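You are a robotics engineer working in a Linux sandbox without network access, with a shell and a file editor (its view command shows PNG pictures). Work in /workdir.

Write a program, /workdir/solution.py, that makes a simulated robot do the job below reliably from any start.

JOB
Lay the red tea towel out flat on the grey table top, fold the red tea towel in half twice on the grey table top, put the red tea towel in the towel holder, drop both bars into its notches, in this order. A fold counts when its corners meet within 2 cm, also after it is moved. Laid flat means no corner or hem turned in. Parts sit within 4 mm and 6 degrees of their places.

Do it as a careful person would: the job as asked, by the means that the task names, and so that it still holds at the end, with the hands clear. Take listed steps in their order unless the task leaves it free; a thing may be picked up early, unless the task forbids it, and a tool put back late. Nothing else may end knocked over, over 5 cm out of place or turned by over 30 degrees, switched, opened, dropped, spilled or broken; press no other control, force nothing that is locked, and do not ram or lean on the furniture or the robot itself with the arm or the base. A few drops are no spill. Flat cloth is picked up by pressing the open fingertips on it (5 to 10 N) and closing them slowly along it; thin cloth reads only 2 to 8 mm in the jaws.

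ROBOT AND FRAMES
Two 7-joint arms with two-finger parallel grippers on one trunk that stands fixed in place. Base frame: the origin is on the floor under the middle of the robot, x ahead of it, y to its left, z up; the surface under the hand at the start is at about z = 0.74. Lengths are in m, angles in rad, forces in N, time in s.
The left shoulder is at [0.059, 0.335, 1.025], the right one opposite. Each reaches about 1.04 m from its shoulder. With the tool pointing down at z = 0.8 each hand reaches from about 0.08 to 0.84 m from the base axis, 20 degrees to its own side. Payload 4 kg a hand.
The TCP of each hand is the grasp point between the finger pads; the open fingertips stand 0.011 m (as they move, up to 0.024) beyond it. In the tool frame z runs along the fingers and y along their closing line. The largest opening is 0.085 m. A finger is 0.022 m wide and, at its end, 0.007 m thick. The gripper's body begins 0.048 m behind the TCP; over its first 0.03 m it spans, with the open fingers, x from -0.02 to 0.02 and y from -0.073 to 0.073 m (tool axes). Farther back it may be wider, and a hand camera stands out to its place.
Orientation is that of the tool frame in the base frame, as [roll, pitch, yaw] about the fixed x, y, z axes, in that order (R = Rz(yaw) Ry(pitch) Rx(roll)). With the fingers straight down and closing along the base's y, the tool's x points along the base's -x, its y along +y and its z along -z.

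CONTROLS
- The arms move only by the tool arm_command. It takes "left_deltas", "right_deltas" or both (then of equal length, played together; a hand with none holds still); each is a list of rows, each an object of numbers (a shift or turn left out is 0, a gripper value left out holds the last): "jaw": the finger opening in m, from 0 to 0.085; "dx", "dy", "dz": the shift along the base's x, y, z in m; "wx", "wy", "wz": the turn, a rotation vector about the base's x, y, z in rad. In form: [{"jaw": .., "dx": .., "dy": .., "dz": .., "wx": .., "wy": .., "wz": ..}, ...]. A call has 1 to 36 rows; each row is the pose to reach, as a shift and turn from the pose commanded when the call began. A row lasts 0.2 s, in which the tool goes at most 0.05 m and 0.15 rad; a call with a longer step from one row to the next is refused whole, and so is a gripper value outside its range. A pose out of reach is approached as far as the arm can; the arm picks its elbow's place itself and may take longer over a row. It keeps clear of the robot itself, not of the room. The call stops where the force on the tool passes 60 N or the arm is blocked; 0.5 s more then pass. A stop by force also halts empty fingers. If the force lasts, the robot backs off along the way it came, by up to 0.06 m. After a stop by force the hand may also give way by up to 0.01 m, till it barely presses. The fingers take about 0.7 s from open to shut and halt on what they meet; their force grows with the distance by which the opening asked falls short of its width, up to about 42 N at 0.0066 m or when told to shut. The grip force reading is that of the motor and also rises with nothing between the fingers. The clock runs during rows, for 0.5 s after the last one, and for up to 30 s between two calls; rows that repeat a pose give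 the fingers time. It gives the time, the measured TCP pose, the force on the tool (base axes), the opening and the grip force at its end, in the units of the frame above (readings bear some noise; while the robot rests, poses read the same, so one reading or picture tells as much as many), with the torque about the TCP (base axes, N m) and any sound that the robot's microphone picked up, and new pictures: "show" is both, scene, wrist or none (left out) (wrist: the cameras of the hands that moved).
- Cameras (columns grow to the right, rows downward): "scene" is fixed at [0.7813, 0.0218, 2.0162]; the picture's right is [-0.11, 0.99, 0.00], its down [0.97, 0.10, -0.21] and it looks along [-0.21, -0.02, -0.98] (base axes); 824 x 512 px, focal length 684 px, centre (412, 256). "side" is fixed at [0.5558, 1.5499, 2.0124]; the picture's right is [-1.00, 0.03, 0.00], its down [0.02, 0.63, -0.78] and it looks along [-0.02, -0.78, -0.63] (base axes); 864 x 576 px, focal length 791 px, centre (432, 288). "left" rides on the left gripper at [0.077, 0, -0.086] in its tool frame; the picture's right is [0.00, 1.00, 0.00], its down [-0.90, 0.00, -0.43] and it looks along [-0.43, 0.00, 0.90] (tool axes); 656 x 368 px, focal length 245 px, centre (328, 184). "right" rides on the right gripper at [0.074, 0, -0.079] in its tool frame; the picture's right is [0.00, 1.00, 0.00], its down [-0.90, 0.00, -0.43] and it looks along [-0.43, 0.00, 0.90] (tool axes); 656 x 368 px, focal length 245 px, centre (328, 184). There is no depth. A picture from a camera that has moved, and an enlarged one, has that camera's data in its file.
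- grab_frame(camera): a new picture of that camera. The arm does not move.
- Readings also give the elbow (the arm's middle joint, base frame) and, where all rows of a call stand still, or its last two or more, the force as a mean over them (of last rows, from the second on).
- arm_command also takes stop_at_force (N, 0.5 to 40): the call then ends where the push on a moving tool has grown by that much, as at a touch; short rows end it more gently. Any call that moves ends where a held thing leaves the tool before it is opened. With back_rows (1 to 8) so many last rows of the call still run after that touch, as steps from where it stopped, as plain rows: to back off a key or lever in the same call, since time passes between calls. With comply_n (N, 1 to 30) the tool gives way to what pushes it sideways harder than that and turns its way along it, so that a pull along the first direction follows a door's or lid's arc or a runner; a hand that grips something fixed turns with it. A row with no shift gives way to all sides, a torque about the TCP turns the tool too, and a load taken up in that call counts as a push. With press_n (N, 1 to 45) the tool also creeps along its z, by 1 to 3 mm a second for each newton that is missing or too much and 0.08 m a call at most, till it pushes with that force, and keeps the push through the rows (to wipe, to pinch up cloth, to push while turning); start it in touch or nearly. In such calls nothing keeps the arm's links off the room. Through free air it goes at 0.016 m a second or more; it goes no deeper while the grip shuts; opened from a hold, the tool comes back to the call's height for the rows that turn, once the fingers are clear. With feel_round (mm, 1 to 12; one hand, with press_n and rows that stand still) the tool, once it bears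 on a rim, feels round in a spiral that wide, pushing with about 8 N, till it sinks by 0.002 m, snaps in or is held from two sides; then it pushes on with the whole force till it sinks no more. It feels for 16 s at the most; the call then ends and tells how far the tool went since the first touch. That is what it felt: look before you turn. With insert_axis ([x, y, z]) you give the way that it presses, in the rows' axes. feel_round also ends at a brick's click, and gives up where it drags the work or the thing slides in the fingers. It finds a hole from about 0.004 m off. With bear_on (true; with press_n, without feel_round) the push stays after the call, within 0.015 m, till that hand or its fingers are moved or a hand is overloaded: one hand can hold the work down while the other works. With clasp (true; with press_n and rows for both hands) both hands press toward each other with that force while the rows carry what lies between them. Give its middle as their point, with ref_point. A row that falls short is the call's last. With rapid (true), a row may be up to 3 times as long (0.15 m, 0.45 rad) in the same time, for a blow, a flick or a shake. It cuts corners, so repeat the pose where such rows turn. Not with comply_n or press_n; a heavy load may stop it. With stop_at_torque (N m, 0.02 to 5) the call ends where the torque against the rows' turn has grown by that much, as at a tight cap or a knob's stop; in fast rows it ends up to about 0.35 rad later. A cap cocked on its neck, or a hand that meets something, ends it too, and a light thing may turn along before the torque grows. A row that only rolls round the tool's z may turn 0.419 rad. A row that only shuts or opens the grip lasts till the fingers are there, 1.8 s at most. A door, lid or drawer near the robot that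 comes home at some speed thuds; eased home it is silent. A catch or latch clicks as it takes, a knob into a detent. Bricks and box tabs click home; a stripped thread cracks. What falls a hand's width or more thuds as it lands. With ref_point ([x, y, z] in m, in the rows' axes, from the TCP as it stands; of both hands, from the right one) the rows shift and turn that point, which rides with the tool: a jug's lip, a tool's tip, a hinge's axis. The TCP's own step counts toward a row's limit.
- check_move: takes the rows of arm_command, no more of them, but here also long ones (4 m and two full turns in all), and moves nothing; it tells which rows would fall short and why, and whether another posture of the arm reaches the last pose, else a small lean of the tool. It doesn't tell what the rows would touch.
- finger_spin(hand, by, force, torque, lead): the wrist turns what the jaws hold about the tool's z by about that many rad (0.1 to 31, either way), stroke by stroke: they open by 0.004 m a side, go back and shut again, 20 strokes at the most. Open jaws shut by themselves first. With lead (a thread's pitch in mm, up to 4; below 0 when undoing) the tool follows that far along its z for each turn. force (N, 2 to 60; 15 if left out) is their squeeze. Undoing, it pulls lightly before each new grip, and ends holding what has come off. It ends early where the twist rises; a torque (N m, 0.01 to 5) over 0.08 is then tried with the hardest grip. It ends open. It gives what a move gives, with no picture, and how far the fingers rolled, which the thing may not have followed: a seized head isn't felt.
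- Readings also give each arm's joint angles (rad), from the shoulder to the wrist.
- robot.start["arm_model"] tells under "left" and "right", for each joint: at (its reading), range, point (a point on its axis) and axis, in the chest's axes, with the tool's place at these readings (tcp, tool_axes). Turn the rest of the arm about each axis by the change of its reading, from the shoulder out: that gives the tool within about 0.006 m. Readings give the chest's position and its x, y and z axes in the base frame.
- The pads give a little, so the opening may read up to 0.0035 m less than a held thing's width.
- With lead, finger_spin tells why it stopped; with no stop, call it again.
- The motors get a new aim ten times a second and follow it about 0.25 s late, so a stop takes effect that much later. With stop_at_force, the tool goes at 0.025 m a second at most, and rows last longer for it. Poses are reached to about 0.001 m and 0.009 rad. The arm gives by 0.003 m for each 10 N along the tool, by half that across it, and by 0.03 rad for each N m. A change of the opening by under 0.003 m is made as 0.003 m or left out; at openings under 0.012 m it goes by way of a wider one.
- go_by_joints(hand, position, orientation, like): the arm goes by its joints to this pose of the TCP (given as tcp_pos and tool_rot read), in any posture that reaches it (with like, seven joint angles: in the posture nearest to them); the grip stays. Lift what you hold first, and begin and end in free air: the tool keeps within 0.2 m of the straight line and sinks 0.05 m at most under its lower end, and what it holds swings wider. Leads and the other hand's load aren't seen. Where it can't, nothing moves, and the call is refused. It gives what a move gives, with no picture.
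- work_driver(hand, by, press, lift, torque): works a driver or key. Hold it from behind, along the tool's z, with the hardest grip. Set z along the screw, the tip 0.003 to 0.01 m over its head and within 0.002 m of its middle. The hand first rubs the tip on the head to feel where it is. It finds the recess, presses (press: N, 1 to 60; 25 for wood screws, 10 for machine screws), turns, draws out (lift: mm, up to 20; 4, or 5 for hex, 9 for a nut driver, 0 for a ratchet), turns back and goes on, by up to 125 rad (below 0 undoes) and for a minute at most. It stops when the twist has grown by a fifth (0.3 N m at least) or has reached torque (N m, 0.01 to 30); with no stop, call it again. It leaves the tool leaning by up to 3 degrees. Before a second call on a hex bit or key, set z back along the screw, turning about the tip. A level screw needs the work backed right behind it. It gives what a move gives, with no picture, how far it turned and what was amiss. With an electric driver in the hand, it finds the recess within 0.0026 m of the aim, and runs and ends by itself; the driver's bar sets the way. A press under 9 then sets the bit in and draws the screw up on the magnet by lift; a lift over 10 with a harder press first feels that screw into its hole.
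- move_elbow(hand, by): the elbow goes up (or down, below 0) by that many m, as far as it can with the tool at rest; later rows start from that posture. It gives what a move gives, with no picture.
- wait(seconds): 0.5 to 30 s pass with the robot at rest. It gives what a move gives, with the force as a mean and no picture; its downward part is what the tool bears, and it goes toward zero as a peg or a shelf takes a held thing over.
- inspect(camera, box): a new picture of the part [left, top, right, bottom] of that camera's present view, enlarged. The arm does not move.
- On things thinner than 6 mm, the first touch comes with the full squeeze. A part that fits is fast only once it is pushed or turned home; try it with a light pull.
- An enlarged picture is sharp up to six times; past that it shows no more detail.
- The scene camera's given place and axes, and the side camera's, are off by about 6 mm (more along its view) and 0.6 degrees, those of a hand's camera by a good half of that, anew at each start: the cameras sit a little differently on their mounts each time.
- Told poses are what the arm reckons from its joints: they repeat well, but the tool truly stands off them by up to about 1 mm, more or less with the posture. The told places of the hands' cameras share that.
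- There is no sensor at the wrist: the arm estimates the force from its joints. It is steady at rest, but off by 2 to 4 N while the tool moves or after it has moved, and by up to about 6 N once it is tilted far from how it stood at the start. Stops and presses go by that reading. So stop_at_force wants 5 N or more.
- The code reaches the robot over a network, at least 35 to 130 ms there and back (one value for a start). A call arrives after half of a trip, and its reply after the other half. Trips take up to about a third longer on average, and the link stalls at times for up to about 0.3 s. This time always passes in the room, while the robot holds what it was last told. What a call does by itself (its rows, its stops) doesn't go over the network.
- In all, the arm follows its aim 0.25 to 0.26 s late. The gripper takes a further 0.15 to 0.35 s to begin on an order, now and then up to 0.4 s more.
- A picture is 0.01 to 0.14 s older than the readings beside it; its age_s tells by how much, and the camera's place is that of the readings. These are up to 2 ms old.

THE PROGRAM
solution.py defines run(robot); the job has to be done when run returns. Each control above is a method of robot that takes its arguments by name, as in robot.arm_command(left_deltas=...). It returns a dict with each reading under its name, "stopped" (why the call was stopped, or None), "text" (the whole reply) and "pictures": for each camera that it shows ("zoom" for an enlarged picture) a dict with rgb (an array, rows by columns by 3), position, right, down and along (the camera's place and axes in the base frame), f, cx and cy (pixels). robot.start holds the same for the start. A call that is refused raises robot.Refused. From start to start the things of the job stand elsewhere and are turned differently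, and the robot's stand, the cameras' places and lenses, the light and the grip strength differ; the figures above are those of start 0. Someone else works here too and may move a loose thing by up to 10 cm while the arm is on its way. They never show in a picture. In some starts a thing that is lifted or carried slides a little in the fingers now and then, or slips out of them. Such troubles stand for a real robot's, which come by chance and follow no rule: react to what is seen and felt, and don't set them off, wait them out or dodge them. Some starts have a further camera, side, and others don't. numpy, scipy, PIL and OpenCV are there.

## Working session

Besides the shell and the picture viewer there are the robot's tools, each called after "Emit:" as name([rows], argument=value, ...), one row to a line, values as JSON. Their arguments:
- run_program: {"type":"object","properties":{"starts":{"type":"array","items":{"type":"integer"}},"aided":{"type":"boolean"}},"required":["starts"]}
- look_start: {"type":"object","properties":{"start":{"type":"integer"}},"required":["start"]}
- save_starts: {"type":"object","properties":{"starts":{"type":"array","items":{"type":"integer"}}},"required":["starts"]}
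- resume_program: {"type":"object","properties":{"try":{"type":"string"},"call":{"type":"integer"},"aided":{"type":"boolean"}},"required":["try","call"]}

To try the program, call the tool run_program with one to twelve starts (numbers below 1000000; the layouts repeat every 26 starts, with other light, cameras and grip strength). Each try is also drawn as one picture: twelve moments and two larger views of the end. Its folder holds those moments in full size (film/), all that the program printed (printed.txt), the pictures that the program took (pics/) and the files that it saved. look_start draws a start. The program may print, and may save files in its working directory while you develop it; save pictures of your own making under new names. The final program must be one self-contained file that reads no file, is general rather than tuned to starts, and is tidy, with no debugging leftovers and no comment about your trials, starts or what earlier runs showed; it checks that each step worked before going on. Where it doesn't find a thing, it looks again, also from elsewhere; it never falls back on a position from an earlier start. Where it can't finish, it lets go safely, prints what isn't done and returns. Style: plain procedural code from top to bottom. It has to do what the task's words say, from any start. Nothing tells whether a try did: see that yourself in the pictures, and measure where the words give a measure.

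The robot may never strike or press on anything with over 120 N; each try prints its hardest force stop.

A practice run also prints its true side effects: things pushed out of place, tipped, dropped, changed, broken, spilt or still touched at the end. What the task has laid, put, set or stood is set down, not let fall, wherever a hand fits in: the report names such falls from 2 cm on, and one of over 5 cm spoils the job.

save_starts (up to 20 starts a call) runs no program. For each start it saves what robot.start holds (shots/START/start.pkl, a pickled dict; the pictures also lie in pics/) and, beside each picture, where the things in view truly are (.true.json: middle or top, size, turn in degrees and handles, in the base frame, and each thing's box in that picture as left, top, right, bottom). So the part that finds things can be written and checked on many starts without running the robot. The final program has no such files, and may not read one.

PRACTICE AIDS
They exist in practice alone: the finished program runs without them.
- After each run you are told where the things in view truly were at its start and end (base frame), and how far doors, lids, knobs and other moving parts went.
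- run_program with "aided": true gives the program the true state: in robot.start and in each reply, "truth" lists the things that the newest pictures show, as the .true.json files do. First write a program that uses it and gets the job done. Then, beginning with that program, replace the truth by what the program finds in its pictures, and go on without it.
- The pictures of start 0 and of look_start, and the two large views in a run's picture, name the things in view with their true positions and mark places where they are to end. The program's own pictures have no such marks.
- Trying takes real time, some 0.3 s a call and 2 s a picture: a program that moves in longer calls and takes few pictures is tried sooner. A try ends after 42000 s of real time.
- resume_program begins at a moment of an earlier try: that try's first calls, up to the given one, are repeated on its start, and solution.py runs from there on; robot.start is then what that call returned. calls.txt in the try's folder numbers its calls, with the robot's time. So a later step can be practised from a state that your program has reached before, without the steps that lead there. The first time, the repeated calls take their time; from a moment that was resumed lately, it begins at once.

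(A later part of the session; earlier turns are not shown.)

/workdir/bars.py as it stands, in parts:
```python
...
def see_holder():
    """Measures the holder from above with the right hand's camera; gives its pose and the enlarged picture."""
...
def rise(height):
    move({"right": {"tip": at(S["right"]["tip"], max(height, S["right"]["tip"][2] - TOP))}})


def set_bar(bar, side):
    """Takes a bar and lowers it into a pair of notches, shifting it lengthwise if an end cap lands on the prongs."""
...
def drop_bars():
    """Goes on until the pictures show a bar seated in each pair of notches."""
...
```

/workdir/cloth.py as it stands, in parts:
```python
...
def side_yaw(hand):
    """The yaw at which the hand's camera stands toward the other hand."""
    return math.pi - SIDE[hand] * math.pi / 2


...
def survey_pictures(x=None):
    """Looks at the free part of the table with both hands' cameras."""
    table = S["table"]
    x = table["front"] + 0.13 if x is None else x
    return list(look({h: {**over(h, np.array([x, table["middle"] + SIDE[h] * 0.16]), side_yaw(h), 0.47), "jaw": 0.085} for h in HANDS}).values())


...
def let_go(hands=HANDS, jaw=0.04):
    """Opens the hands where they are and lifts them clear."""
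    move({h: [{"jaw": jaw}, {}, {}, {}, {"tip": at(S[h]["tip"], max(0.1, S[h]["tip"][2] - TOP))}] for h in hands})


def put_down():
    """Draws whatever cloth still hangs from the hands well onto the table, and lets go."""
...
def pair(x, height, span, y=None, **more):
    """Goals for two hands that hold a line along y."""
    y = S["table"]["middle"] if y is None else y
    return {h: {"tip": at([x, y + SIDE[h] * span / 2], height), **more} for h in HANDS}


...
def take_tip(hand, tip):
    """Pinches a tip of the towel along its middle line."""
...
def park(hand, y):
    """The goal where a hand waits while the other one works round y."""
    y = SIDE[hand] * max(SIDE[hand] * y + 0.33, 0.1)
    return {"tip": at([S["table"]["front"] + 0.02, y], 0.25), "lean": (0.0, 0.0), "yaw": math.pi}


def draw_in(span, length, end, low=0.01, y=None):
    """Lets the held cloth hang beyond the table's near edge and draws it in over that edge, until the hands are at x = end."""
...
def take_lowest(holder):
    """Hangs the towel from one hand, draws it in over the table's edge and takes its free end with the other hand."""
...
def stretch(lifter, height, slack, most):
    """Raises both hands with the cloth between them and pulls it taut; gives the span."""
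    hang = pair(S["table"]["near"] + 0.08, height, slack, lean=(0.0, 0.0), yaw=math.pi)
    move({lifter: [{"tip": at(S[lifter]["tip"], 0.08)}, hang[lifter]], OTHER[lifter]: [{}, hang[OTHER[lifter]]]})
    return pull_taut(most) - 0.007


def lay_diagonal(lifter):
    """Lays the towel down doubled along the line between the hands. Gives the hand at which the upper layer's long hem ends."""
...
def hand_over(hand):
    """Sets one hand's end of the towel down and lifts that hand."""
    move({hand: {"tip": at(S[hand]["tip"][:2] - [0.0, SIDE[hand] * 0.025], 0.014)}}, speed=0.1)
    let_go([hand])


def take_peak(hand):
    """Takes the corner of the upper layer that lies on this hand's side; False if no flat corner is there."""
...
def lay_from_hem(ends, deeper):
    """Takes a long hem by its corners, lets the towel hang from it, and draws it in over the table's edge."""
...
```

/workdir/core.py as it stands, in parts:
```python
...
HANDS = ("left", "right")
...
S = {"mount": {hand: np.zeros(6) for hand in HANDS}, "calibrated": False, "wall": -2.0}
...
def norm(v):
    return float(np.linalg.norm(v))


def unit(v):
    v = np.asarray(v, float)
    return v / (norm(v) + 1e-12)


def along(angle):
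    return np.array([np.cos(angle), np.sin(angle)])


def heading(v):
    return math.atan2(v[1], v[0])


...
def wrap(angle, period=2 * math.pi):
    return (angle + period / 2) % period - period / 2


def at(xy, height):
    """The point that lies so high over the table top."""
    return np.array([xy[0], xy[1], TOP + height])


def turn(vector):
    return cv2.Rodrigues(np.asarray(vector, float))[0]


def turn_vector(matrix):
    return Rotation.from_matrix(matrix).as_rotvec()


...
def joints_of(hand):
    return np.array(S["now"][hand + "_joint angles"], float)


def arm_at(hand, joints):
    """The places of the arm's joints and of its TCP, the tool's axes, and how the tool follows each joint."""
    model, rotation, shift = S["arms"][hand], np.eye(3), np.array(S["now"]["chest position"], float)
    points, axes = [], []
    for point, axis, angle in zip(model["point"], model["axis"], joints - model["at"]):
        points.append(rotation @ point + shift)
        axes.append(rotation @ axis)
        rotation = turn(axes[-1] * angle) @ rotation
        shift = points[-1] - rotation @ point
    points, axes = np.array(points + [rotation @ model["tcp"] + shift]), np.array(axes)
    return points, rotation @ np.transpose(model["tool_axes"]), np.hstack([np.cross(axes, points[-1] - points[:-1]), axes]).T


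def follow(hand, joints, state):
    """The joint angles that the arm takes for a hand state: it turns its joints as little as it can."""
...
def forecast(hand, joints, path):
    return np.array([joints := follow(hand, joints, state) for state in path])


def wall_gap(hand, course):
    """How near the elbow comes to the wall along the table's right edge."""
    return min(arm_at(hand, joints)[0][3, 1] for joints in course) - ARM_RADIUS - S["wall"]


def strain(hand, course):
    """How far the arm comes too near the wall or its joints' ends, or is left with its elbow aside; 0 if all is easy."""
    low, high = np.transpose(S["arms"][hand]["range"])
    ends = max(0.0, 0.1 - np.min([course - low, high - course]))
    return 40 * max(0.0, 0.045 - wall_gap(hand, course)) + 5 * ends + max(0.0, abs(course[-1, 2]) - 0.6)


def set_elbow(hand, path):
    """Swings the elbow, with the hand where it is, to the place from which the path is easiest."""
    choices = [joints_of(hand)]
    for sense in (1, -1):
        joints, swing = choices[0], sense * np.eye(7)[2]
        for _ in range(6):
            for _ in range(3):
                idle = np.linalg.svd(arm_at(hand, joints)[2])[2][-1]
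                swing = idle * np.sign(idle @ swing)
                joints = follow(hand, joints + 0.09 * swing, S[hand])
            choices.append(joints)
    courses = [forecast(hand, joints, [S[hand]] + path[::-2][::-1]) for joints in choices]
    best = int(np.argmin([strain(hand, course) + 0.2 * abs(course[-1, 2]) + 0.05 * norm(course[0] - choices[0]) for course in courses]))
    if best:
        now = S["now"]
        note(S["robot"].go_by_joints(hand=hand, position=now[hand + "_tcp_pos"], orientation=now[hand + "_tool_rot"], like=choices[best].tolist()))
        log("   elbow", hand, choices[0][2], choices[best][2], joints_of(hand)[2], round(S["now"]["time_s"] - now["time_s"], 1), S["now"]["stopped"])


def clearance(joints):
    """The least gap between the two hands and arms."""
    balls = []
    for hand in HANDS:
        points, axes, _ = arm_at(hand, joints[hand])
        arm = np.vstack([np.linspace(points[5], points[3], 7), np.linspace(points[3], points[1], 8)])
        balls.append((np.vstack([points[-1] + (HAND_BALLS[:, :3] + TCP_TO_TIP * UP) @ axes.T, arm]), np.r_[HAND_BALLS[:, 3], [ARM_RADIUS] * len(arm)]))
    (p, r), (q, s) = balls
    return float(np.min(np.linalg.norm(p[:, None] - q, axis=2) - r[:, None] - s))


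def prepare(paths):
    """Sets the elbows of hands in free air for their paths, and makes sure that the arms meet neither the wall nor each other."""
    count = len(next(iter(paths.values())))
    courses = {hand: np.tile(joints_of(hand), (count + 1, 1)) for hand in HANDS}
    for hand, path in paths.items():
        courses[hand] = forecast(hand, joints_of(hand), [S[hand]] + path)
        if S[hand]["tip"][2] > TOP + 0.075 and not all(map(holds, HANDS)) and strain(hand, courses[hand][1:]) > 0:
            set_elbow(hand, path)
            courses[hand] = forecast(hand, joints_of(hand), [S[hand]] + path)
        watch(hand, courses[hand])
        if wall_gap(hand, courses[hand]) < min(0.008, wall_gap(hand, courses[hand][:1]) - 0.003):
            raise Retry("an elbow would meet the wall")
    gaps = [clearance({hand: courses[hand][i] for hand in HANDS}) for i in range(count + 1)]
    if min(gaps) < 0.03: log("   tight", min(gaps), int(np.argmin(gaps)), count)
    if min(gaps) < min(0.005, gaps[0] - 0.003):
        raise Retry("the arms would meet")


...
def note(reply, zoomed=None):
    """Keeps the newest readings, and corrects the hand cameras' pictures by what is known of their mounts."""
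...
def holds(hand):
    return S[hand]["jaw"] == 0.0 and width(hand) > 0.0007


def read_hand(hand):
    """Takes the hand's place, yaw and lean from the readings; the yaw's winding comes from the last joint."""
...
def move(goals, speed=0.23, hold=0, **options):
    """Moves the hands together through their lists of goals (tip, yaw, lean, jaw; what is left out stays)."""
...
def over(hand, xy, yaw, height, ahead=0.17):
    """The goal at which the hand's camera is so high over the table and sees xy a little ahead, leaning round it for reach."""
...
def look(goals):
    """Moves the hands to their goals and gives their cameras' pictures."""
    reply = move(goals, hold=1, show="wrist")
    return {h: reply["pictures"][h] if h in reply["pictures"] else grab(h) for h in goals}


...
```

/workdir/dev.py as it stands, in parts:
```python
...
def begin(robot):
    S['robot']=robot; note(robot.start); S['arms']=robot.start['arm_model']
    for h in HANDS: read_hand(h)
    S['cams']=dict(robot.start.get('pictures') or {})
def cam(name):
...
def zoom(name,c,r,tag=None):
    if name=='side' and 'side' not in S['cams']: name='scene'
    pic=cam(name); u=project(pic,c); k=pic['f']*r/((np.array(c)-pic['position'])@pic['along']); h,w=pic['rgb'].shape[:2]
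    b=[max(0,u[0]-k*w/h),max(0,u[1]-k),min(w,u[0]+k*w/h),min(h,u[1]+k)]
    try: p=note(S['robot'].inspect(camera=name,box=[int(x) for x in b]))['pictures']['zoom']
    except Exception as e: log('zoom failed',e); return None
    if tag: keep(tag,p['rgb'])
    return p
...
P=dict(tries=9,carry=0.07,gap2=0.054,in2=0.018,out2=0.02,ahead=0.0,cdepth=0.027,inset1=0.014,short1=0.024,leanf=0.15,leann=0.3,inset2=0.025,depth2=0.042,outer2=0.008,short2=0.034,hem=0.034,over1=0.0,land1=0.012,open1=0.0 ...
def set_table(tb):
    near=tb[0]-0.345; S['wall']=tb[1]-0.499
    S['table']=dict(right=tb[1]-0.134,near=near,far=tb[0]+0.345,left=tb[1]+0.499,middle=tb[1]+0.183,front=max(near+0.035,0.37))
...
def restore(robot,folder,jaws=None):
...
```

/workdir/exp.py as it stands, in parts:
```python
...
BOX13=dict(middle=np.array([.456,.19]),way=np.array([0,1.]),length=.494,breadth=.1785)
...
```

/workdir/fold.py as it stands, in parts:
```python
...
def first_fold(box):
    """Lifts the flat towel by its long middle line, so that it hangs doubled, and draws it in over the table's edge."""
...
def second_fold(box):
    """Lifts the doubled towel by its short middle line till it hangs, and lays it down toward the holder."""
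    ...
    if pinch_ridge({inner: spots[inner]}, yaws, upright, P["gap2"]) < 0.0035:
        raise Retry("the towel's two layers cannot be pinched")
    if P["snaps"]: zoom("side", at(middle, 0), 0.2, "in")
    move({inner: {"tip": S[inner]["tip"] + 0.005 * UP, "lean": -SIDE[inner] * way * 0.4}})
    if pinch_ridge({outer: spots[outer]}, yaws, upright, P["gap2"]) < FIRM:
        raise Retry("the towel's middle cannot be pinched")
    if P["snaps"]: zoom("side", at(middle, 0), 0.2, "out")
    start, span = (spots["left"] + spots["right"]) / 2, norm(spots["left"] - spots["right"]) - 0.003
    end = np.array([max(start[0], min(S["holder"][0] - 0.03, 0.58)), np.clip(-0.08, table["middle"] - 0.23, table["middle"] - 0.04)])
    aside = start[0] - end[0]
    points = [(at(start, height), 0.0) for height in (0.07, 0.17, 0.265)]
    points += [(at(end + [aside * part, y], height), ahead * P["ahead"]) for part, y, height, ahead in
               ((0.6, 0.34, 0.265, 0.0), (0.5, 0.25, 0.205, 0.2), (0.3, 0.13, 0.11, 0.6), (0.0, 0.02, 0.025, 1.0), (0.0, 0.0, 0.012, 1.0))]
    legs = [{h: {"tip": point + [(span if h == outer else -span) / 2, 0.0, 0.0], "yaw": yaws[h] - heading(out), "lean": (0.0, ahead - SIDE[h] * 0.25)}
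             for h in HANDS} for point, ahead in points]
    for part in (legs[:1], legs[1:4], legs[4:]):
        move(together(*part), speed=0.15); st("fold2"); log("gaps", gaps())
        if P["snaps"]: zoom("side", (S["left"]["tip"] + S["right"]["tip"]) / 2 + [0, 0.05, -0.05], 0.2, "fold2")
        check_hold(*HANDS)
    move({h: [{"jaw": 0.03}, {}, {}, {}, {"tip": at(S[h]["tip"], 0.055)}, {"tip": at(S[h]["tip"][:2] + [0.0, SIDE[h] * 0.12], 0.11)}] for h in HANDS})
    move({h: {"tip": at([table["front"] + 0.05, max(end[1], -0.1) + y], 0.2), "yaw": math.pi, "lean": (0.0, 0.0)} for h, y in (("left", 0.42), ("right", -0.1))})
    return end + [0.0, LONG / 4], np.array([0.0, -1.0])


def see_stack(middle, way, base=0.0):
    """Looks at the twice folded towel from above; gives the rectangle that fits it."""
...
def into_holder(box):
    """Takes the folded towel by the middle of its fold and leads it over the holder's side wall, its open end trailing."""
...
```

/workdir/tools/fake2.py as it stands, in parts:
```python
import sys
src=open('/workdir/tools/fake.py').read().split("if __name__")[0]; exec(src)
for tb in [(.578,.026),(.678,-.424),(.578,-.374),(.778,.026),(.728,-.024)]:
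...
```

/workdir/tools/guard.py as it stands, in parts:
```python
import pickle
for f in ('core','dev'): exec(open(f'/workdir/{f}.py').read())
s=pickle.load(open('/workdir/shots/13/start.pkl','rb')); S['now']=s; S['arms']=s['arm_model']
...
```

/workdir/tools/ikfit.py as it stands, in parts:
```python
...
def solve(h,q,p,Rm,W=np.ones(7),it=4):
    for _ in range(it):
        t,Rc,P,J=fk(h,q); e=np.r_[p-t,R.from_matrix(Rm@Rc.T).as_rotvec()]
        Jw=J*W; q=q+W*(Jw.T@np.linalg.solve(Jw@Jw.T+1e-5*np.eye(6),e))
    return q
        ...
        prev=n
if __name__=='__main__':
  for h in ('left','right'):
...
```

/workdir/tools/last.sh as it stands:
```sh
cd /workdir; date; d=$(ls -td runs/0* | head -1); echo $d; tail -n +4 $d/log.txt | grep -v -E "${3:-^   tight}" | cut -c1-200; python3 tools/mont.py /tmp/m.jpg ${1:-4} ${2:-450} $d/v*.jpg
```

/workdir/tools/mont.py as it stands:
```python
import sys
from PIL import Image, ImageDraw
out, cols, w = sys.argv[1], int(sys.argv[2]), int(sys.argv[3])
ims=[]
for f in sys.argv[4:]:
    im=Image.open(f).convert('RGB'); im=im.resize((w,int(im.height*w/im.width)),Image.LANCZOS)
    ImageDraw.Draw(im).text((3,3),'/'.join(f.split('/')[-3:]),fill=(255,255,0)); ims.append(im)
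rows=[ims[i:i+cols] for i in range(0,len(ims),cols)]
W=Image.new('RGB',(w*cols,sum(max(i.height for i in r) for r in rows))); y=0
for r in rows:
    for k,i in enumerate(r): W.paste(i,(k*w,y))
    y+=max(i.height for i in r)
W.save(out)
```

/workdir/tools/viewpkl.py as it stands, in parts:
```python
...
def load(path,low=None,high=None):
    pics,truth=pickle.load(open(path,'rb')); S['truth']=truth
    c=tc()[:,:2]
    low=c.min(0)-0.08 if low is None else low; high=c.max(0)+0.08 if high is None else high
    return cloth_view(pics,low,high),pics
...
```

```bash
cd /workdir; cat > tools/fake.py <<'EOF'
# kinematic dry run (least-change IK) of the fold / carry / look / bar motions for all table places
import pickle,sys
for f in ('core','find','cloth','fold','bars','main','dev'): exec(open(f'/workdir/{f}.py').read())
L=[]
def log(*a): L.append(a)
def st(*a): pass
def gaps(): return ''
def trace(*a): pass
def keep(*a): pass
def dump(*a): pass
def watch(*a): pass
def close_look(aims):
    look({h: {**over(h, t["point"] + 0.02 * t["inward"], yaw, 0.225, 0.24), "jaw": 0.07} for h, (t, yaw) in aims.items()}); return {h:t for h,(t,y) in aims.items()}
class Fake:
    class Refused(Exception): pass
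    def __init__(s,start):
        s.q={h:np.array(start[h+'_joint angles'],float) for h in HANDS}; s.t=0; s.stat={}; s.jaw=dict.fromkeys(HANDS,0.085); s.grip=0.004
    def rep(s):
        d={'stopped':None,'text':'','time_s':s.t,'chest position':[0,0,1.025],'pictures':{h:{'position':np.zeros(3),'right':UP,'down':UP,'along':UP,'rgb':0} for h in HANDS}}
        for h in HANDS:
            p,ax,_=arm_at(h,s.q[h]); d.update({h+'_tcp_pos':p[-1],h+'_tool_rot':Rotation.from_matrix(ax).as_euler('xyz'),h+'_width':max(s.grip,s.jaw[h]),h+'_joint angles':s.q[h].tolist()})
        return d
    def grab_frame(s,camera): return s.rep()
    def tally(s):
        x=s.stat; x['gap']=min(x.get('gap',9),clearance(s.q)); x['wall']=min(x.get('wall',9),wall_gap('right',[s.q['right']]))
        for h in HANDS:
            lo,hi=np.transpose(S['arms'][h]['range']); room=np.minimum(s.q[h]-lo,hi-s.q[h])
            if room.min()<x.get('room',(9,))[0]: x['room']=(room.min(),h[0]+str(room.argmin()+1))
    def go_by_joints(s,hand,position,orientation,like):
        s.q[hand]=np.array(like); s.stat['n']=s.stat.get('n',0)+1; s.t+=2; s.tally(); return s.rep()
    def arm_command(s,**k):
        hs=[h for h in HANDS if h+'_deltas' in k]; base={h:arm_at(h,s.q[h]) for h in hs}; prev={h:np.zeros(6) for h in hs}; n=len(k[hs[0]+'_deltas']); assert 1<=n<=36
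        for i in range(n):
            for h in hs:
                row=k[h+'_deltas'][i]; v=np.array([row[x] for x in ('dx','dy','dz','wx','wy','wz')]); s.jaw[h]=row.get('jaw',s.jaw[h]); assert 0<=s.jaw[h]<=0.085
                assert norm(v[:3]-prev[h][:3])<=0.05 and norm(turn_vector(turn(v[3:])@turn(prev[h][3:]).T))<=0.15,(v,prev); prev[h]=v
                for _ in range(3):
                    p,ax,J=arm_at(h,s.q[h]); e=np.r_[base[h][0][-1]+v[:3]-p[-1],turn_vector(turn(v[3:])@base[h][1]@ax.T)]
                    s.q[h]=s.q[h]+J.T@np.linalg.solve(J@J.T+1e-5*np.eye(6),e)
            s.tally()
        s.t+=0.2*n+0.5
        return s.rep()
def stage(name,fn):
    S['robot'].stat={}; r=None
    try: r=fn(); err=''
    except Retry as e: err='!!'+str(e)
    x=S['robot'].stat; room=x.get('room',(9,''))
    print(f" {name}:"+(f"g{x['gap']*1000:.0f}" if x.get('gap',9)<0.06 else '')+(f"w{x['wall']*1000:.0f}" if x.get('wall',9)<0.05 else '')+(f"[{room[1]} {room[0]:.2f}]" if room[0]<0.1 else '')+(f"e{x['n']}" if 'n' in x else '')+err,end='',flush=True); return r
LAY={0:(.578,.026),1:(.678,-.424),4:(.578,-.374),5:(.678,.026),6:(.778,.026),7:(.578,-.174),9:(.728,-.324),10:(.728,-.024),13:(.628,-.024),15:(.678,-.074),17:(.578,-.274),11:(.778,-.224),8:(.628,-.224),14:(.778,-.124)}
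def setup(i):
    tb=LAY[i]; start=pickle.load(open(f'/workdir/shots/{i}/start.pkl','rb')); S['arms']=start['arm_model']; S['now']=start
    for h in HANDS: S.pop(h,None)
    S['robot']=Fake(start); note(S['robot'].rep())
    for h in HANDS: read_hand(h)
    set_table(tb); S['holder']=np.array([tb[0]-.06,tb[1]-.3,0,0]); return tb
if __name__=='__main__':
  only=sys.argv[1].split(',') if len(sys.argv)>1 else None
  want=lambda k: only is None or k in only
  for i in LAY:
    tb=setup(i); T=S['table']; print(tb,end='')
    stage('sv',survey_pictures); m=np.array([T['front']+SHORT/2,T['middle']])
    ends=[dict(point=np.array([T['front']+.02,T['middle']+k*.245]),inward=unit([1,-k]),clean=True) for k in (1,-1)]
    if want('flat'):
      _zv,_ft=zone_view,find_tips
      zone_view=lambda *a:None; show=lambda *a,**k:None
      for holder in HANDS:
        def seq():
            global find_tips,zone_view
            move({OTHER[holder]: park(OTHER[holder], T['middle'])})
            take_tip(holder,dict(point=np.array([tb[0]-.1,T['middle']+.05*SIDE[holder]]),inward=along(1.0+i),clean=True))
            y=np.clip(0.0,T['middle']-.15,T['middle']+.15)
            find_tips=lambda v:[dict(point=np.array([T['near']+.07,y]),inward=along(0.2*SIDE[holder]),clean=True)]; zone_view=lambda *a:1
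            take_lowest(holder); zone_view=lambda *a:None
            lay_diagonal(OTHER[holder]); k=HANDS[i%2]; hand_over(OTHER[k])
            find_tips=lambda v:[dict(point=S[k]['tip'][:2]+[-.26,-SIDE[k]*.39],inward=unit([1,SIDE[k]*.2]),clean=True,angle=1.5,weave=1)]; zone_view=lambda *a:1
            take_peak(OTHER[k]); zone_view=lambda *a:None
            span=stretch(OTHER[k],.39,.38,LONG); draw_in(span,SHORT,T['front']+SHORT-.015,.014); let_go(); survey_pictures()
        stage('open'+holder[0],seq)
      zone_view,find_tips=_zv,_ft
      stage('cal',lambda:[look({h: over(h, m+[0,SIDE[h]*.16], side_yaw(h) + SIDE[h] * by, height, 0.2) for h in HANDS}) for by, height in ((0.0, 0.26), (math.pi / 2, 0.3), (math.pi, 0.26), (math.pi, 0.44), (math.pi / 2, 0.44))]+[survey_pictures(),look({h: over(h, m+[0,SIDE[h]*.2], side_yaw(h), 0.27, 0.2) for h in HANDS})])
      stage('hem',lambda:lay_from_hem(ends,0.0))
      def drop(hs):
        move(pair(T['near']+.08,.39,.38,yaw=math.pi,lean=(0,0),jaw=0.0))
        for h in hs: S[h]['jaw']=0.04
        put_down()
      stage('pd',lambda:[drop(x) for x in ([],['left'],['right'])])
    if want('fold'):
      stage('f1',lambda:[survey_pictures(),first_fold(dict(middle=m,way=np.array([0,1.]),length=LONG,breadth=SHORT))])
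      m=np.array([T['front']+SHORT/4,T['middle']]); survey_pictures(); look({h: over(h, m+[0,SIDE[h]*.2], side_yaw(h), 0.27, 0.2) for h in HANDS})
      g=stage('f2',lambda:second_fold(dict(middle=m,way=np.array([0,1.]),length=LONG,breadth=.178)))
      if g:
        stage('lk',lambda:[look({'right':over('right',S['holder'][:2],math.pi,.44,.22)}),look({"right": over("right", g[0], heading(g[1]) + 1.5 * math.pi, 0.32, 0.2)})])
        stage('in',lambda:into_holder(dict(middle=g[0],way=g[1],length=LONG/2,breadth=SHORT/2)))
    if want('bars'):
      move({'left':park('left',T['middle'])}); S['robot'].grip=SHAFT; rough_holder=lambda *a:S['holder']
      for side,dx,dy,a in ((-1,-.17,0.05,1.5),(1,-.24,-0.01,1.65)):
        def seq():
            look({'right':{**over('right',S['holder'][:2],math.pi,.44,.22),'jaw':.085}}); look({"right": over("right", S['holder'][:2]-[.2,0], math.pi, 0.4)})
            bar=np.r_[S['holder'][:2]+[dx,dy],a,0]
            look({"right":over("right", bar[:2], math.pi + wrap(bar[2] + math.pi / 2, math.pi), 0.24, 0.1)})
            set_bar(bar,side); move({"right": [{"jaw": 0.026}, {}, {}, {}]}); rise(0.14)
        stage('bar',seq)
    print()
EOF
time python3 tools/fake.py
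```

```text
(0.578, 0.026) sv:e1 openl:[l4 0.08]e1 openr:[l6 -0.52]e4 cal:[l6 0.06]e4 hem:[l6 -0.17]e2 pd:e2 f1:e1 f2:g15e1!!an elbow would meet the wall bar: bar:
(0.678, -0.424) sv: openl:e3 openr: cal:e1 hem: pd: f1: f2:g15 lk: in: bar: bar:
(0.578, -0.374) sv: openl:[r4 0.09]e1 openr:[r4 0.09]e5 cal:e2 hem: pd: f1:e1 f2:g15e1 lk: in: bar: bar:
(0.678, 0.026) sv: openl:e2 openr:e1 cal:e3 hem: pd:e1 f1:e1 f2:g15[r7 0.09]e2 lk: in: bar: bar:
(0.778, 0.026) sv: openl: openr:e1 cal: hem: pd: f1: f2:g15[r7 0.09]e2 lk: in: bar: bar:
(0.578, -0.174) sv: openl:[l4 0.08]e3 openr:[r4 0.09]e2 cal:e2 hem: pd:e1 f1: f2:g15 lk: in: bar: bar:
(0.728, -0.324) sv: openl:e2 openr: cal:e1 hem: pd: f1:e1 f2:g15 lk: in: bar: bar:
(0.728, -0.024) sv: openl: openr:e2 cal:e2 hem: pd: f1:e1 f2:g15[r7 0.00]e2 lk: in: bar: bar:
(0.628, -0.024) sv:e1 openl:e1 openr: cal:e2 hem: pd:e1 f1:e1 f2:g15w33e1 lk: in: bar: bar:
(0.678, -0.074) sv:e1 openl:e2 openr:e1 cal:e3 hem: pd: f1:e1 f2:g15 lk: in: bar: bar:
(0.578, -0.274) sv: openl:[l4 0.10]e3 openr:[r4 0.08]e1 cal:[r6 0.07]e5 hem:[r6 -0.08]e1 pd:[r6 0.08]e2 f1: f2:g15[l7 0.05] lk: in: bar: bar:e1
(0.778, -0.224) sv: openl:e1 openr: cal:e1 hem:e1 pd: f1: f2:g15[l7 0.10] lk: in: bar: bar:
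(0.628, -0.224) sv: openl:e2 openr:[r4 0.08]e2 cal:e1 hem: pd:e1 f1: f2:g15[l7 -0.02] lk: in: bar: bar:
(0.778, -0.124) sv: openl:e1 openr:e1 cal: hem: pd: f1: f2:g15[r7 0.01]e1 lk: in: bar: bar:e1
real	1m23.397s
user	1m22.934s
sys	0m0.104s
```

```bash
cd /workdir; python3 - <<'EOF'
s=open('fold.py').read()
s=s.replace('''np.clip(-0.08, table["middle"] - 0.23, table["middle"] - 0.04)])''','''np.clip(-0.05 if outer == "left" else -0.22, table["middle"] - 0.23, table["middle"] - 0.04)])''')
s=s.replace('''    move({h: [{"jaw": 0.03}, {}, {}, {}, {"tip": at(S[h]["tip"], 0.055)}, {"tip": at(S[h]["tip"][:2] + [0.0, SIDE[h] * 0.12], 0.11)}] for h in HANDS})
    move({h: {"tip": at([table["front"] + 0.05, max(end[1], -0.1) + y], 0.2), "yaw": math.pi, "lean": (0.0, 0.0)} for h, y in (("left", 0.42), ("right", -0.1))})
''','''    move({h: [{"jaw": 0.03}, {}, {}, {}, {"tip": at(S[h]["tip"], 0.055)}, {"tip": at(S[h]["tip"][:2] + [0.0, SIDE[h] * 0.25 * (h == outer)], 0.12)}] for h in HANDS})
    move({h: {"tip": at([table["front"] + 0.05, y], 0.2), "yaw": math.pi, "lean": (0.0, 0.0)} for h, y in (("left", max(end[1], -0.1) + 0.42), ("right", end[1] - 0.2 * (outer == "right")))})
''')
open('fold.py','w').write(s)
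EOF
cat > /tmp/dbg.py <<'EOF'
import sys; sys.argv=['x','flat']
src=open('/workdir/tools/fake.py').read().replace("for i in LAY:","for i in [0]:").replace("        s.t+=0.2*n+0.5","        print('\\n',n,*[(h[0],np.round(arm_at(h,s.q[h])[0][-1],2).tolist(),s.q[h].round(2).tolist()) for h in hs if h=='left'],end='')\n        s.t+=0.2*n+0.5").replace("s.q[hand]=np.array(like);","print('\\n   ELBOW',hand,np.round(like,2),end=''); s.q[hand]=np.array(like);")
exec(src)
EOF
python3 /tmp/dbg.py | sed -n 22,52p
```

```text
 5
 13
 13 ('l', [0.31, 0.4, 1.15], [0.77, -0.23, 0.79, 1.65, 0.16, 1.66, 0.02])
 13 ('l', [0.31, 0.46, 1.15], [0.75, -0.2, 0.99, 1.61, 0.17, 1.65, 0.24])
 9 ('l', [0.19, 0.46, 0.98], [0.65, -0.54, 0.86, 2.3, 0.43, 1.24, -0.01])
 20 ('l', [0.7, 0.46, 0.78], [2.64, -1.18, 2.38, 0.97, 0.74, 1.23, -0.15])
 6 ('l', [0.7, 0.46, 0.86], [2.64, -1.08, 2.34, 0.89, 0.7, 1.39, -0.1])
   ELBOW left [ 2.57 -1.19  1.98  0.89  1.03  1.52 -0.23]
 13 ('l', [0.5, 0.37, 1.13], [2.3, -0.8, 1.38, 1.26, 0.84, 1.92, 0.94]) openl:[l4 0.08]e1
 12 ('l', [0.39, 0.54, 1.01], [1.61, -0.68, 1.56, 1.73, 0.68, 1.45, -0.14])
 17
 5
 13
   ELBOW left [ 1.73 -1.05  1.18  1.73  0.98  1.82 -0.49]
 21 ('l', [0.39, 0.39, 1.01], [1.95, -0.9, 1.19, 1.88, 0.81, 1.65, -0.86])
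 11
   ELBOW left [ 2.21 -1.25  0.86  1.88  0.97  2.09 -1.23]
 27 ('l', [0.35, 0.01, 0.96], [3.15, -0.78, 1.73, 1.69, 0.79, 1.38, -3.12])
 4 ('l', [0.32, 0.03, 0.88], [3.13, -0.86, 1.76, 1.96, 0.93, 1.18, -3.12])
   ELBOW left [ 3.16 -0.74  1.9   1.96  0.82  1.07 -3.  ]
 5 ('l', [0.32, 0.06, 0.77], [3.26, -0.9, 2.16, 2.12, 1.13, 0.8, -3.22])
 13 ('l', [0.34, 0.05, 0.77], [3.23, -0.93, 2.15, 2.05, 1.11, 0.84, -3.13])
 14 ('l', [0.31, 0.41, 1.09], [1.98, -1.04, 0.71, 1.83, 0.71, 2.1, -1.16])
 21 ('l', [0.31, 0.51, 1.09], [1.88, -1.18, 0.64, 1.73, 0.85, 2.31, -0.95])
 9 ('l', [0.19, 0.52, 0.92], [1.61, -1.52, 0.58, 2.33, 0.73, 2.18, -1.1])
 16 ('l', [0.62, 0.52, 0.81], [2.36, -1.72, 1.0, 1.28, 1.91, 2.05, -0.37])
 2
 6
 13
 4
 5
```

```bash
cd /workdir; python3 - <<'EOF'
s=open('core.py').read()
a=s.index('def set_elbow'); b=s.index('def clearance')
s=s[:a]+'''def set_elbow(hand, path):
    """Swings the elbow, with the hand where it is, to the place from which the path is easiest; in small steps if it holds something."""
    choices = {0: joints_of(hand)}
    for sense in (1, -1):
        joints, swing = choices[0], sense * np.eye(7)[2]
        for step in range(1, 22):
            idle = np.linalg.svd(arm_at(hand, joints)[2])[2][-1]
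            swing = idle * np.sign(idle @ swing)
            choices[sense * step] = joints = follow(hand, joints + 0.1 * swing, S[hand])

    def cost(step):
        course = forecast(hand, choices[step], [S[hand]] + path[::-2][::-1])
        return strain(hand, course) + 0.2 * np.abs(course[:, 2]).mean() + 0.2 * abs(course[-1, 2]) + 0.005 * abs(step)

    best, now = min(range(-21, 22, 3), key=cost), S["now"]
    for step in range(best, 0, -np.sign(best) * (3 if holds(hand) else 12) or 1)[::-1]:
        note(S["robot"].go_by_joints(hand=hand, position=now[hand + "_tcp_pos"], orientation=now[hand + "_tool_rot"], like=choices[step].tolist()))
        log("   elbow", hand, choices[0][2], choices[step][2], joints_of(hand)[2], round(S["now"]["time_s"] - now["time_s"], 1), S["now"]["stopped"])


'''+s[b:]
s=s.replace('''TOP + 0.075 and not all(map(holds, HANDS)) and strain(hand, courses[hand][1:]) > 0:''','''TOP + 0.075 and strain(hand, courses[hand][1:]) > (0.4 if holds(hand) else 0.0):''')
s=s.replace("0.1 - np.min([course - low, high - course])","0.07 - np.min([course - low, high - course])").replace("5 * ends","10 * ends")
open('core.py','w').write(s)
s=open('tools/fake.py').read()
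s=s.replace("        s.q[hand]=np.array(like);","        dev=norm(arm_at(hand,(s.q[hand]+like)/2)[0][-1]-position); s.stat['dev']=max(s.stat.get('dev',0),dev*(1 if holds(hand) else 0.3)); s.q[hand]=np.array(like);")
s=s.replace("if 'n' in x else '')","if 'n' in x else '')+(f\"d{x['dev']*1000:.0f}\" if x.get('dev',0)>0.004 else '')+''.join('FLIP' for h in HANDS if abs(S['robot'].q[h][2])>1.4)")
open('tools/fake.py','w').write(s)
EOF
time python3 tools/fake.py
```

```text
(0.578, 0.026) sv:e1 openl:e6 openr:[l4 0.10] cal:e1 hem: pd: f1:e1 f2:g15e1 lk: in: bar: bar:
(0.678, -0.424) sv: openl:e2d6 openr:e1 cal:e1 hem: pd: f1: f2:g15 lk: in: bar: bar:e1
(0.578, -0.374) sv: openl:[r4 0.09]e1 openr:[r4 0.09]e3d7 cal:e2 hem: pd: f1:[r4 0.10] f2:g15e3d6 lk: in: bar: bar:
(0.678, 0.026) sv: openl:e2d7 openr: cal:e1d6 hem: pd: f1: f2:g15e1d6 lk: in: bar:e1 bar:
(0.778, 0.026) sv: openl: openr:e1 cal: hem: pd: f1: f2:g15e1 lk: in: bar: bar:e1
(0.578, -0.174) sv: openl:[l4 0.08]e3d7 openr:[r4 0.09]e1 cal:e2 hem: pd:e2 f1: f2:g15 lk: in: bar: bar:
(0.728, -0.324) sv: openl:e4 openr: cal:e2d5 hem: pd: f1: f2:g15e2 lk: in: bar: bar:
(0.728, -0.024) sv: openl: openr:e1 cal:e2 hem: pd: f1: f2:g15e1 lk: in: bar: bar:e1
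(0.628, -0.024) sv:e2 openl:e1 openr: cal:e1d5 hem: pd: f1:e1 f2:g15 lk: in: bar: bar:
(0.678, -0.074) sv:[r7 0.09]e1d5 openl:e4d7 openr: cal:e1d6 hem: pd: f1:e1 f2:g15e2 lk: in: bar: bar:
(0.578, -0.274) sv: openl:[l4 0.09]e3 openr:[r4 0.08]e5 cal: hem: pd: f1: f2:g15 lk: in: bar: bar:
(0.778, -0.224) sv: openl:e1d4 openr: cal:e1 hem: pd: f1: f2:g15 lk: in: bar:e1 bar:
(0.628, -0.224) sv: openl:e5d7 openr:[r4 0.08]e2d7 cal:e2 hem: pd: f1: f2:g15e2d4 lk: in: bar: bar:
(0.778, -0.124) sv: openl:e1 openr:e1 cal: hem: pd: f1: f2:g15e1 lk: in: bar: bar:e1
real	1m18.298s
user	1m18.221s
sys	0m0.131s
```

```bash
cd /workdir
python3 - <<'EOF'
s=open('fold.py').read()
s=s.replace('''((0.6, 0.34, 0.265, 0.0), (0.5, 0.25, 0.205, 0.2), (0.3, 0.13, 0.11, 0.6), (0.0, 0.02, 0.025, 1.0), (0.0, 0.0, 0.012, 1.0))]''',
'''((0.6, 0.34, 0.26, 1.0), (0.5, 0.25, 0.2, 1.0), (0.3, 0.13, 0.11, 0.7), (0.0, 0.02, 0.025, 0.0), (0.0, 0.0, 0.012, 0.0))]''')
s=s.replace('''[(at(start, height), 0.0) for height in (0.07, 0.17, 0.265)]''','''[(at(start, height), 0.0) for height in (0.07, 0.17, 0.26)]''')
open('fold.py','w').write(s)
s=open('core.py').read()
s=s.replace('''        note(S["robot"].go_by_joints(hand=hand, position=now[hand + "_tcp_pos"], orientation=now[hand + "_tool_rot"], like=choices[step].tolist()))
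''','''        try:
            note(S["robot"].go_by_joints(hand=hand, position=now[hand + "_tcp_pos"], orientation=now[hand + "_tool_rot"], like=choices[step].tolist()))
        except S["robot"].Refused as why:
            log("   elbow refused", str(why)[:150])
            return
''')
open('core.py','w').write(s)
s=open('tools/fake.py').read()
s=s.replace("  want=lambda","  for kv in sys.argv[2:]: P[kv.split('=')[0]]=float(kv.split('=')[1])\n  want=lambda")
open('tools/fake.py','w').write(s)
EOF
(python3 tools/fake.py fold ahead=0.6 > /tmp/a.txt &  python3 tools/fake.py fold ahead=0.85 > /tmp/b.txt; wait); paste -d'|' <(sed 's/sv.*f2/f2/' /tmp/a.txt) <(sed 's/.*f2/f2/' /tmp/b.txt)
```

```text
(0.578, 0.026) f2:g15 lk: in:|f2:g15w38 lk: in:
(0.678, -0.424) f2:g15e1 lk: in:|f2:g15e1 lk: in:
(0.578, -0.374) f2:g15 lk: in:|f2:g15 lk: in:
(0.678, 0.026) f2:g15[r7 0.08]e2d6 lk: in:|f2:g15w45[r7 -0.01]e3d6 lk: in:
(0.778, 0.026) f2:g15e2 lk: in:|f2:g15w40e2 lk: in:
(0.578, -0.174) f2:g15 lk: in:|f2:g15 lk:e1 in:
(0.728, -0.324) f2:g15e1 lk: in:|f2:g15e1 lk: in:
(0.728, -0.024) f2:g15 lk: in:|f2:g15 lk: in:
(0.628, -0.024) f2:g15 lk: in:|f2:g15w47 lk: in:
(0.678, -0.074) f2:g15[r7 0.10]e2 lk: in:|f2:g15[r7 -0.02]e3 lk: in:
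(0.578, -0.274) f2:g15 lk: in:|f2:g15 lk: in:
(0.778, -0.224) f2:g15e1 lk: in:|f2:g15e1 lk: in:
(0.628, -0.224) f2:g15 lk: in:|f2:g15 lk: in:
(0.778, -0.124) f2:g15[r7 0.08]e2d6 lk: in:|f2:g15[r7 -0.01]e3d6 lk: in:
```

```bash
cd /workdir; cat > solution.py <<'EOF'
for f in ('core','find','cloth','fold','bars','main','dev','exp'): exec(open(f'/workdir/{f}.py').read())
def run(robot):
    restore(robot,'030_start13'); P['ahead']=0.6
    try:
        guess=second_fold(BOX13); log('FOLD2'); st('done'); log('gaps',gaps())
        see_holder()
        box=see_stack(*guess)
        into_holder(box); log('IN')
        see_stack(S['holder'][:2],along(S['holder'][2]-math.pi/2),0.008); st('in')
        move({'right':{'tip':at([.54,-.41],.1),'yaw':4.6}}); st('wall test')
        drop_bars(); log('BARS')
    except (Trouble,Retry) as why: log('TROUBLE',why)
EOF
python3 tools/names.py core.py find.py cloth.py fold.py bars.py main.py dev.py exp.py solution.py | cut -c1-100
```

```text
unused: ['START', 'begin', 'find_holder', 'find_zone', 'first_fold', 'fold2_pose', 'hem_x', 'lay_fla
```

Emit:
resume_program(try="030_start13", call=64, aided=true)

```text
start 13: the program ran to its end; ended at 394 s after 83 calls; force stops 0; side effects: none; picture: runs/041_start13/film.png
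truly, at the start (base frame, m): red tea towel middle [0.476, 0.128, 0.765], its own corners [[0.43, 0.209, 0.746], [0.386, 0.098, 0.741], [0.46, 0.003, 0.782], [0.596, 0.232, 0.741]], 19% lying open; grey table top top [0.628, -0.024, 0.74], turned -90.0 degrees; towel holder top [0.568, -0.324, 0.748], turned -90.0 degrees; dark wooden bar middle [0.334, -0.237, 0.751], turned 6.0 degrees; dark wooden bar middle [0.403, -0.319, 0.751], turned -180.0 degrees; towel holder middle [0.568, -0.324, 0.77], turned -90.0 degrees
truly, at the end (base frame, m): red tea towel middle [0.57, -0.307, 0.752], its own corners [[0.478, -0.19, 0.76], [0.495, -0.185, 0.758], [0.49, -0.187, 0.751], [0.493, -0.188, 0.749]], 26% lying open; grey table top top [0.628, -0.024, 0.74], turned -90.0 degrees; towel holder top [0.568, -0.323, 0.748], turned -90.0 degrees; dark wooden bar middle [0.57, -0.393, 0.793], turned 90.0 degrees; dark wooden bar middle [0.568, -0.253, 0.793], turned 90.0 degrees; scrap dish middle [0.393, 0.584, 0.751], turned -90.0 degrees; towel holder middle [0.568, -0.323, 0.77], turned -90.0 degrees; tap handle middle [0.478, 0.724, 0.892], turned -90.0 degrees; ribbed cover nut middle [0.518, 0.724, 0.852], turned -90.0 degrees
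```

```bash
cd /workdir; bash tools/last.sh 4 480 '^   tight|^\[carry|^\[shut' | cut -c1-150
```

```text
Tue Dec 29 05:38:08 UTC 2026
runs/041_start13
   elbow right -0.466 0.379 0.333 3.0 None
   elbow left 0.414 -0.2311 -0.227 2.5 None
       [[0.358, 0.422, 0.754], [0.362, 0.417, 0.751], [0.356, -0.034, 0.741], [0.356, -0.029, 0.743]] 0.48 0.76 
       [[0.392, 0.419, 0.754], [0.396, 0.413, 0.751], [0.385, -0.033, 0.741], [0.384, -0.029, 0.743]] 0.45 0.77 
[fold2] t=230.9 real=230 l:[0.522, 0.19, 0.805] y180 w=0.0036 F=[-0.2, 0.1, -0.1] r:[0.385, 0.188, 0.806] y360 w=0.0039 F=[-2.4, 1.6, -1.3]
       [[0.385, 0.395, 0.754], [0.389, 0.39, 0.75], [0.39, -0.014, 0.741], [0.39, -0.009, 0.743]] 0.41 0.833 
gaps [0.008, 0.005, 0.404, 0.404, 0.409, 0.399]
[fold2] t=234.1 real=261 l:[0.556, 0.299, 1.0] y180 w=0.0036 F=[0.1, 1.3, 0.4] r:[0.419, 0.299, 1.0] y360 w=0.0036 F=[-1.6, 0.1, 0.0]
       [[0.411, 0.322, 0.776], [0.431, 0.325, 0.77], [0.43, 0.318, 0.767], [0.432, 0.313, 0.767]] 0.05 1.026 
gaps [0.021, 0.005, 0.025, 0.008, 0.021, 0.012]
[fold2] t=237.8 real=303 l:[0.606, -0.041, 0.753] y180 w=0.0036 F=[-0.5, -1.1, 2.2] r:[0.468, -0.04, 0.754] y360 w=0.0039 F=[-2.8, 2.2, 4.3]
       [[0.466, 0.188, 0.753], [0.483, 0.19, 0.751], [0.48, 0.187, 0.742], [0.483, 0.181, 0.741]] 0.25 0.78 
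gaps [0.017, 0.007, 0.022, 0.01, 0.018, 0.013]
FOLD2
[done] t=247.9 real=444 l:[0.421, 0.379, 0.939] y180 w=0.0297 F=[-1.3, 0.2, -0.9] r:[0.42, -0.04, 0.94] y180 w=0.0297 F=[-2.2, 0.9, -1.5]
       [[0.465, 0.187, 0.753], [0.482, 0.189, 0.751], [0.478, 0.186, 0.742], [0.482, 0.18, 0.741]] 0.26 0.759 
gaps [0.017, 0.007, 0.022, 0.01, 0.017, 0.013]
holder [0.568, -0.322, 0.0, 0.0] [0.5682, -0.3225, 0.0048, -0.0026] ('holder', 112, 112, 1e-05) [([0.568, -0.324, 0.77], -90.0, 0)]
gaps [0.017, 0.007, 0.022, 0.01, 0.017, 0.013]
box [0.544, 0.059] -97.5 0.2532 0.1823 0.0079 0.0069 [0.007, 0.01, 0.002, 0.005] [0.262, 0.192] free 1.0
       [[0.465, 0.188, 0.754], [0.482, 0.19, 0.75], [0.478, 0.187, 0.742], [0.481, 0.181, 0.741]] 0.26 0.767 
       [[0.461, 0.165, 0.753], [0.478, 0.169, 0.751], [0.475, 0.166, 0.742], [0.478, 0.16, 0.741]] 0.25 0.793 
gaps [0.018, 0.007, 0.021, 0.01, 0.018, 0.013]
       [[0.463, -0.003, 0.753], [0.48, 0.003, 0.751], [0.477, -0.001, 0.742], [0.481, -0.006, 0.741]] 0.24 0.823 
gaps [0.018, 0.006, 0.022, 0.01, 0.018, 0.013]
       [[0.478, -0.191, 0.759], [0.495, -0.185, 0.758], [0.49, -0.187, 0.751], [0.493, -0.188, 0.749]] 0.26 0.778 
gaps [0.018, 0.004, 0.018, 0.009, 0.015, 0.01]
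IN
gaps [0.018, 0.004, 0.018, 0.009, 0.015, 0.01]
box [0.572, -0.308] -90.5 0.2504 0.1798 0.0055 0.0058 [0.006, 0.007, 0.004, 0.003] [0.258, 0.188] free 1.0
[in] t=272.2 real=646 l:[0.421, 0.379, 0.94] y180 w=0.0297 F=[1.2, 1.4, 0.5] r:[0.556, -0.322, 0.953] y181 w=0.0852 F=[-1.7, -0.3, -1.8]
       [[0.478, -0.191, 0.759], [0.495, -0.185, 0.758], [0.49, -0.187, 0.751], [0.493, -0.188, 0.749]] 0.26 0.767 
[wall test] t=275.3 real=650 l:[0.421, 0.379, 0.94] y180 w=0.0297 F=[0.3, 0.7, -0.4] r:[0.54, -0.41, 0.839] y263 w=0.0852 F=[-1.5, 1.5, -0.2]
       [[0.478, -0.191, 0.759], [0.495, -0.185, 0.758], [0.49, -0.187, 0.751], [0.493, -0.188, 0.749]] 0.26 0.767 
holder [0.57, -0.324, 0.0, 0.0] [0.568, -0.3229, 0.0052, -0.0027] ('holder', 112, 112, 2e-05) [([0.568, -0.324, 0.77], -90.0, 0)]
seated? None ('holder', 112, 112, 2e-05)
seated? None ('holder', 112, 112, 2e-05)
seated [] taken []
bars at (-0.2, 0.0) [[0.402, -0.321, 1.571, 0.0], [0.334, -0.237, -1.466, 0.0]]
bar [0.334, -0.237, -1.466, 0.0] [0.3331, -0.2358, -1.4695, -0.0025] ('bar', 44, 44, 0.00024) [([0.334, -0.237, 0.751], 6.0, 0), ([0.403, -0.319, 0.75
plan 1.6721 3.1468 0.0 0.0
holder still? None [([0.569, -0.394, 0.834], 90.0, 0), ([0.403, -0.319, 0.751], -180.0, 0)]
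holder [0.57, -0.325, 0.0, 0.0] [0.568, -0.3228, 0.005, -0.0024] ('holder', 92, 112, 1e-05) [([0.568, -0.324, 0.77], -90.0, 0)]
   off right 0.0067 stopped in row 8 (right hand): the force on the tool changed []
shift 0.0 high 0.0067
holder [0.57, -0.325, 0.0, 0.0] [0.5682, -0.3227, 0.0042, -0.0026] ('holder', 112, 112, 1e-05) [([0.568, -0.324, 0.77], -90.0, 0)]
seated? [0.0001, 0.0012, -0.0057, 0.0067] ('bar', 37, 44, 0.00014)
seated? None ('bar', 37, 44, 0.00014)
seated [] taken [-1]
bars at (-0.2, 0.0) [[0.402, -0.321, 1.571, 0.0]]
bar [0.406, -0.313, 1.571, 0.02] [0.4029, -0.3184, 1.5732, -0.0023] ('bar', 44, 44, 0.00019) [([0.57, -0.394, 0.793], 90.0, 0), ([0.403, -0.319, 0.751
plan 4.7148 3.1458 0.0 0.0
holder still? None [([0.57, -0.394, 0.793], 90.0, 0), ([0.566, -0.253, 0.842], 90.0, 0)]
holder [0.57, -0.325, 0.0, 0.0] [0.5681, -0.3229, 0.005, -0.0027] ('holder', 90, 112, 4e-05) [([0.568, -0.324, 0.77], -90.0, 0)]
   off right 0.006 stopped in row 8 (right hand): the force on the tool changed []
shift 0.0 high 0.0059
holder [0.57, -0.325, 0.0, 0.0] [0.5681, -0.3229, 0.0047, -0.0028] ('holder', 112, 112, 2e-05) [([0.568, -0.324, 0.77], -90.0, 0)]
seated? [0.0011, -0.0011, -0.0017, -0.0028] ('bar', 37, 44, 0.00021)
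seated? None ('bar', 37, 44, 0.00021)
seated [-1] taken [-1, 1]
bar [0.568, -0.253, 0.0, 0.055] [0.5681, -0.251, 0.0034, 0.0399] ('bar', 33, 44, 3e-05) [([0.57, -0.394, 0.793], 90.0, 0), ([0.568, -0.253, 0.793], 90
plan 3.145 3.1463 0.0 0.0
holder still? None [([0.57, -0.393, 0.793], 90.0, 0), ([0.567, -0.252, 0.843], 90.0, 0)]
   off right 0.0085 stopped in row 6 (right hand): the held thing left the tool; []
again: stopped in row 6 (right hand): the held thing left the tool; the comma
holder [0.57, -0.325, 0.0, 0.0] [0.5683, -0.3224, 0.0051, -0.0027] ('holder', 104, 112, 2e-05) [([0.568, -0.323, 0.77], -90.0, 0)]
seated? [0.0013, -0.0011, -0.0043, -0.003] ('bar', 39, 44, 0.00023)
seated? None ('bar', 39, 44, 0.00023)
seated [-1] taken [-1]
bars at (-0.2, 0.0) []
bars at (0.0, 0.0) [[0.57, -0.392, 0.0, 0.042], [0.566, -0.3, 0.035, 0.0]]
bar [0.582, -0.304, 0.035, 0.042] [0.5849, -0.3033, 0.0266, 0.0263] ('bar', 34, 44, 7e-05) [([0.57, -0.393, 0.793], 90.0, 0), ([0.584, -0.305, 0.779],
plan 3.1682 3.1466 0.0 0.0
holder still? None [([0.57, -0.393, 0.793], 90.0, 0), ([0.567, -0.254, 0.843], 90.0, 0)]
holder [0.57, -0.324, 0.0, 0.0] [0.5683, -0.3224, 0.0051, -0.0028] ('holder', 90, 112, 3e-05) [([0.568, -0.323, 0.77], -90.0, 0)]
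shift 0.0 high 0.0004
holder [0.57, -0.324, 0.0, 0.0] [0.568, -0.3223, 0.0051, -0.0025] ('holder', 112, 112, 3e-05) [([0.568, -0.323, 0.77], -90.0, 0)]
seated? [0.0012, -0.001, -0.0023, -0.0028] ('bar', 39, 44, 0.00028)
seated? [-0.0003, 0.0012, -0.0067, -0.0022] ('bar', 30, 44, 0.00012)
seated [-1, 1] taken [-1, 1]
BARS
```

```bash
cd /workdir
ls runs/041_start13/*.jpg; python3 tools/mont.py /tmp/m.jpg 3 650 runs/041_start13/v0[23]_stack.jpg $(ls runs/041_start13/v*holder.jpg | sed -n '4p;6p;7p;9p')
```

```text
runs/041_start13/v01_holder.jpg
runs/041_start13/v02_stack.jpg
runs/041_start13/v03_stack.jpg
runs/041_start13/v04_holder.jpg
runs/041_start13/v05_bar.jpg
runs/041_start13/v06_holder.jpg
runs/041_start13/v07_holder.jpg
runs/041_start13/v08_bar.jpg
runs/041_start13/v09_holder.jpg
runs/041_start13/v10_holder.jpg
runs/041_start13/v11_bar.jpg
runs/041_start13/v12_holder.jpg
runs/041_start13/v13_bar.jpg
runs/041_start13/v14_holder.jpg
runs/041_start13/v15_holder.jpg
```

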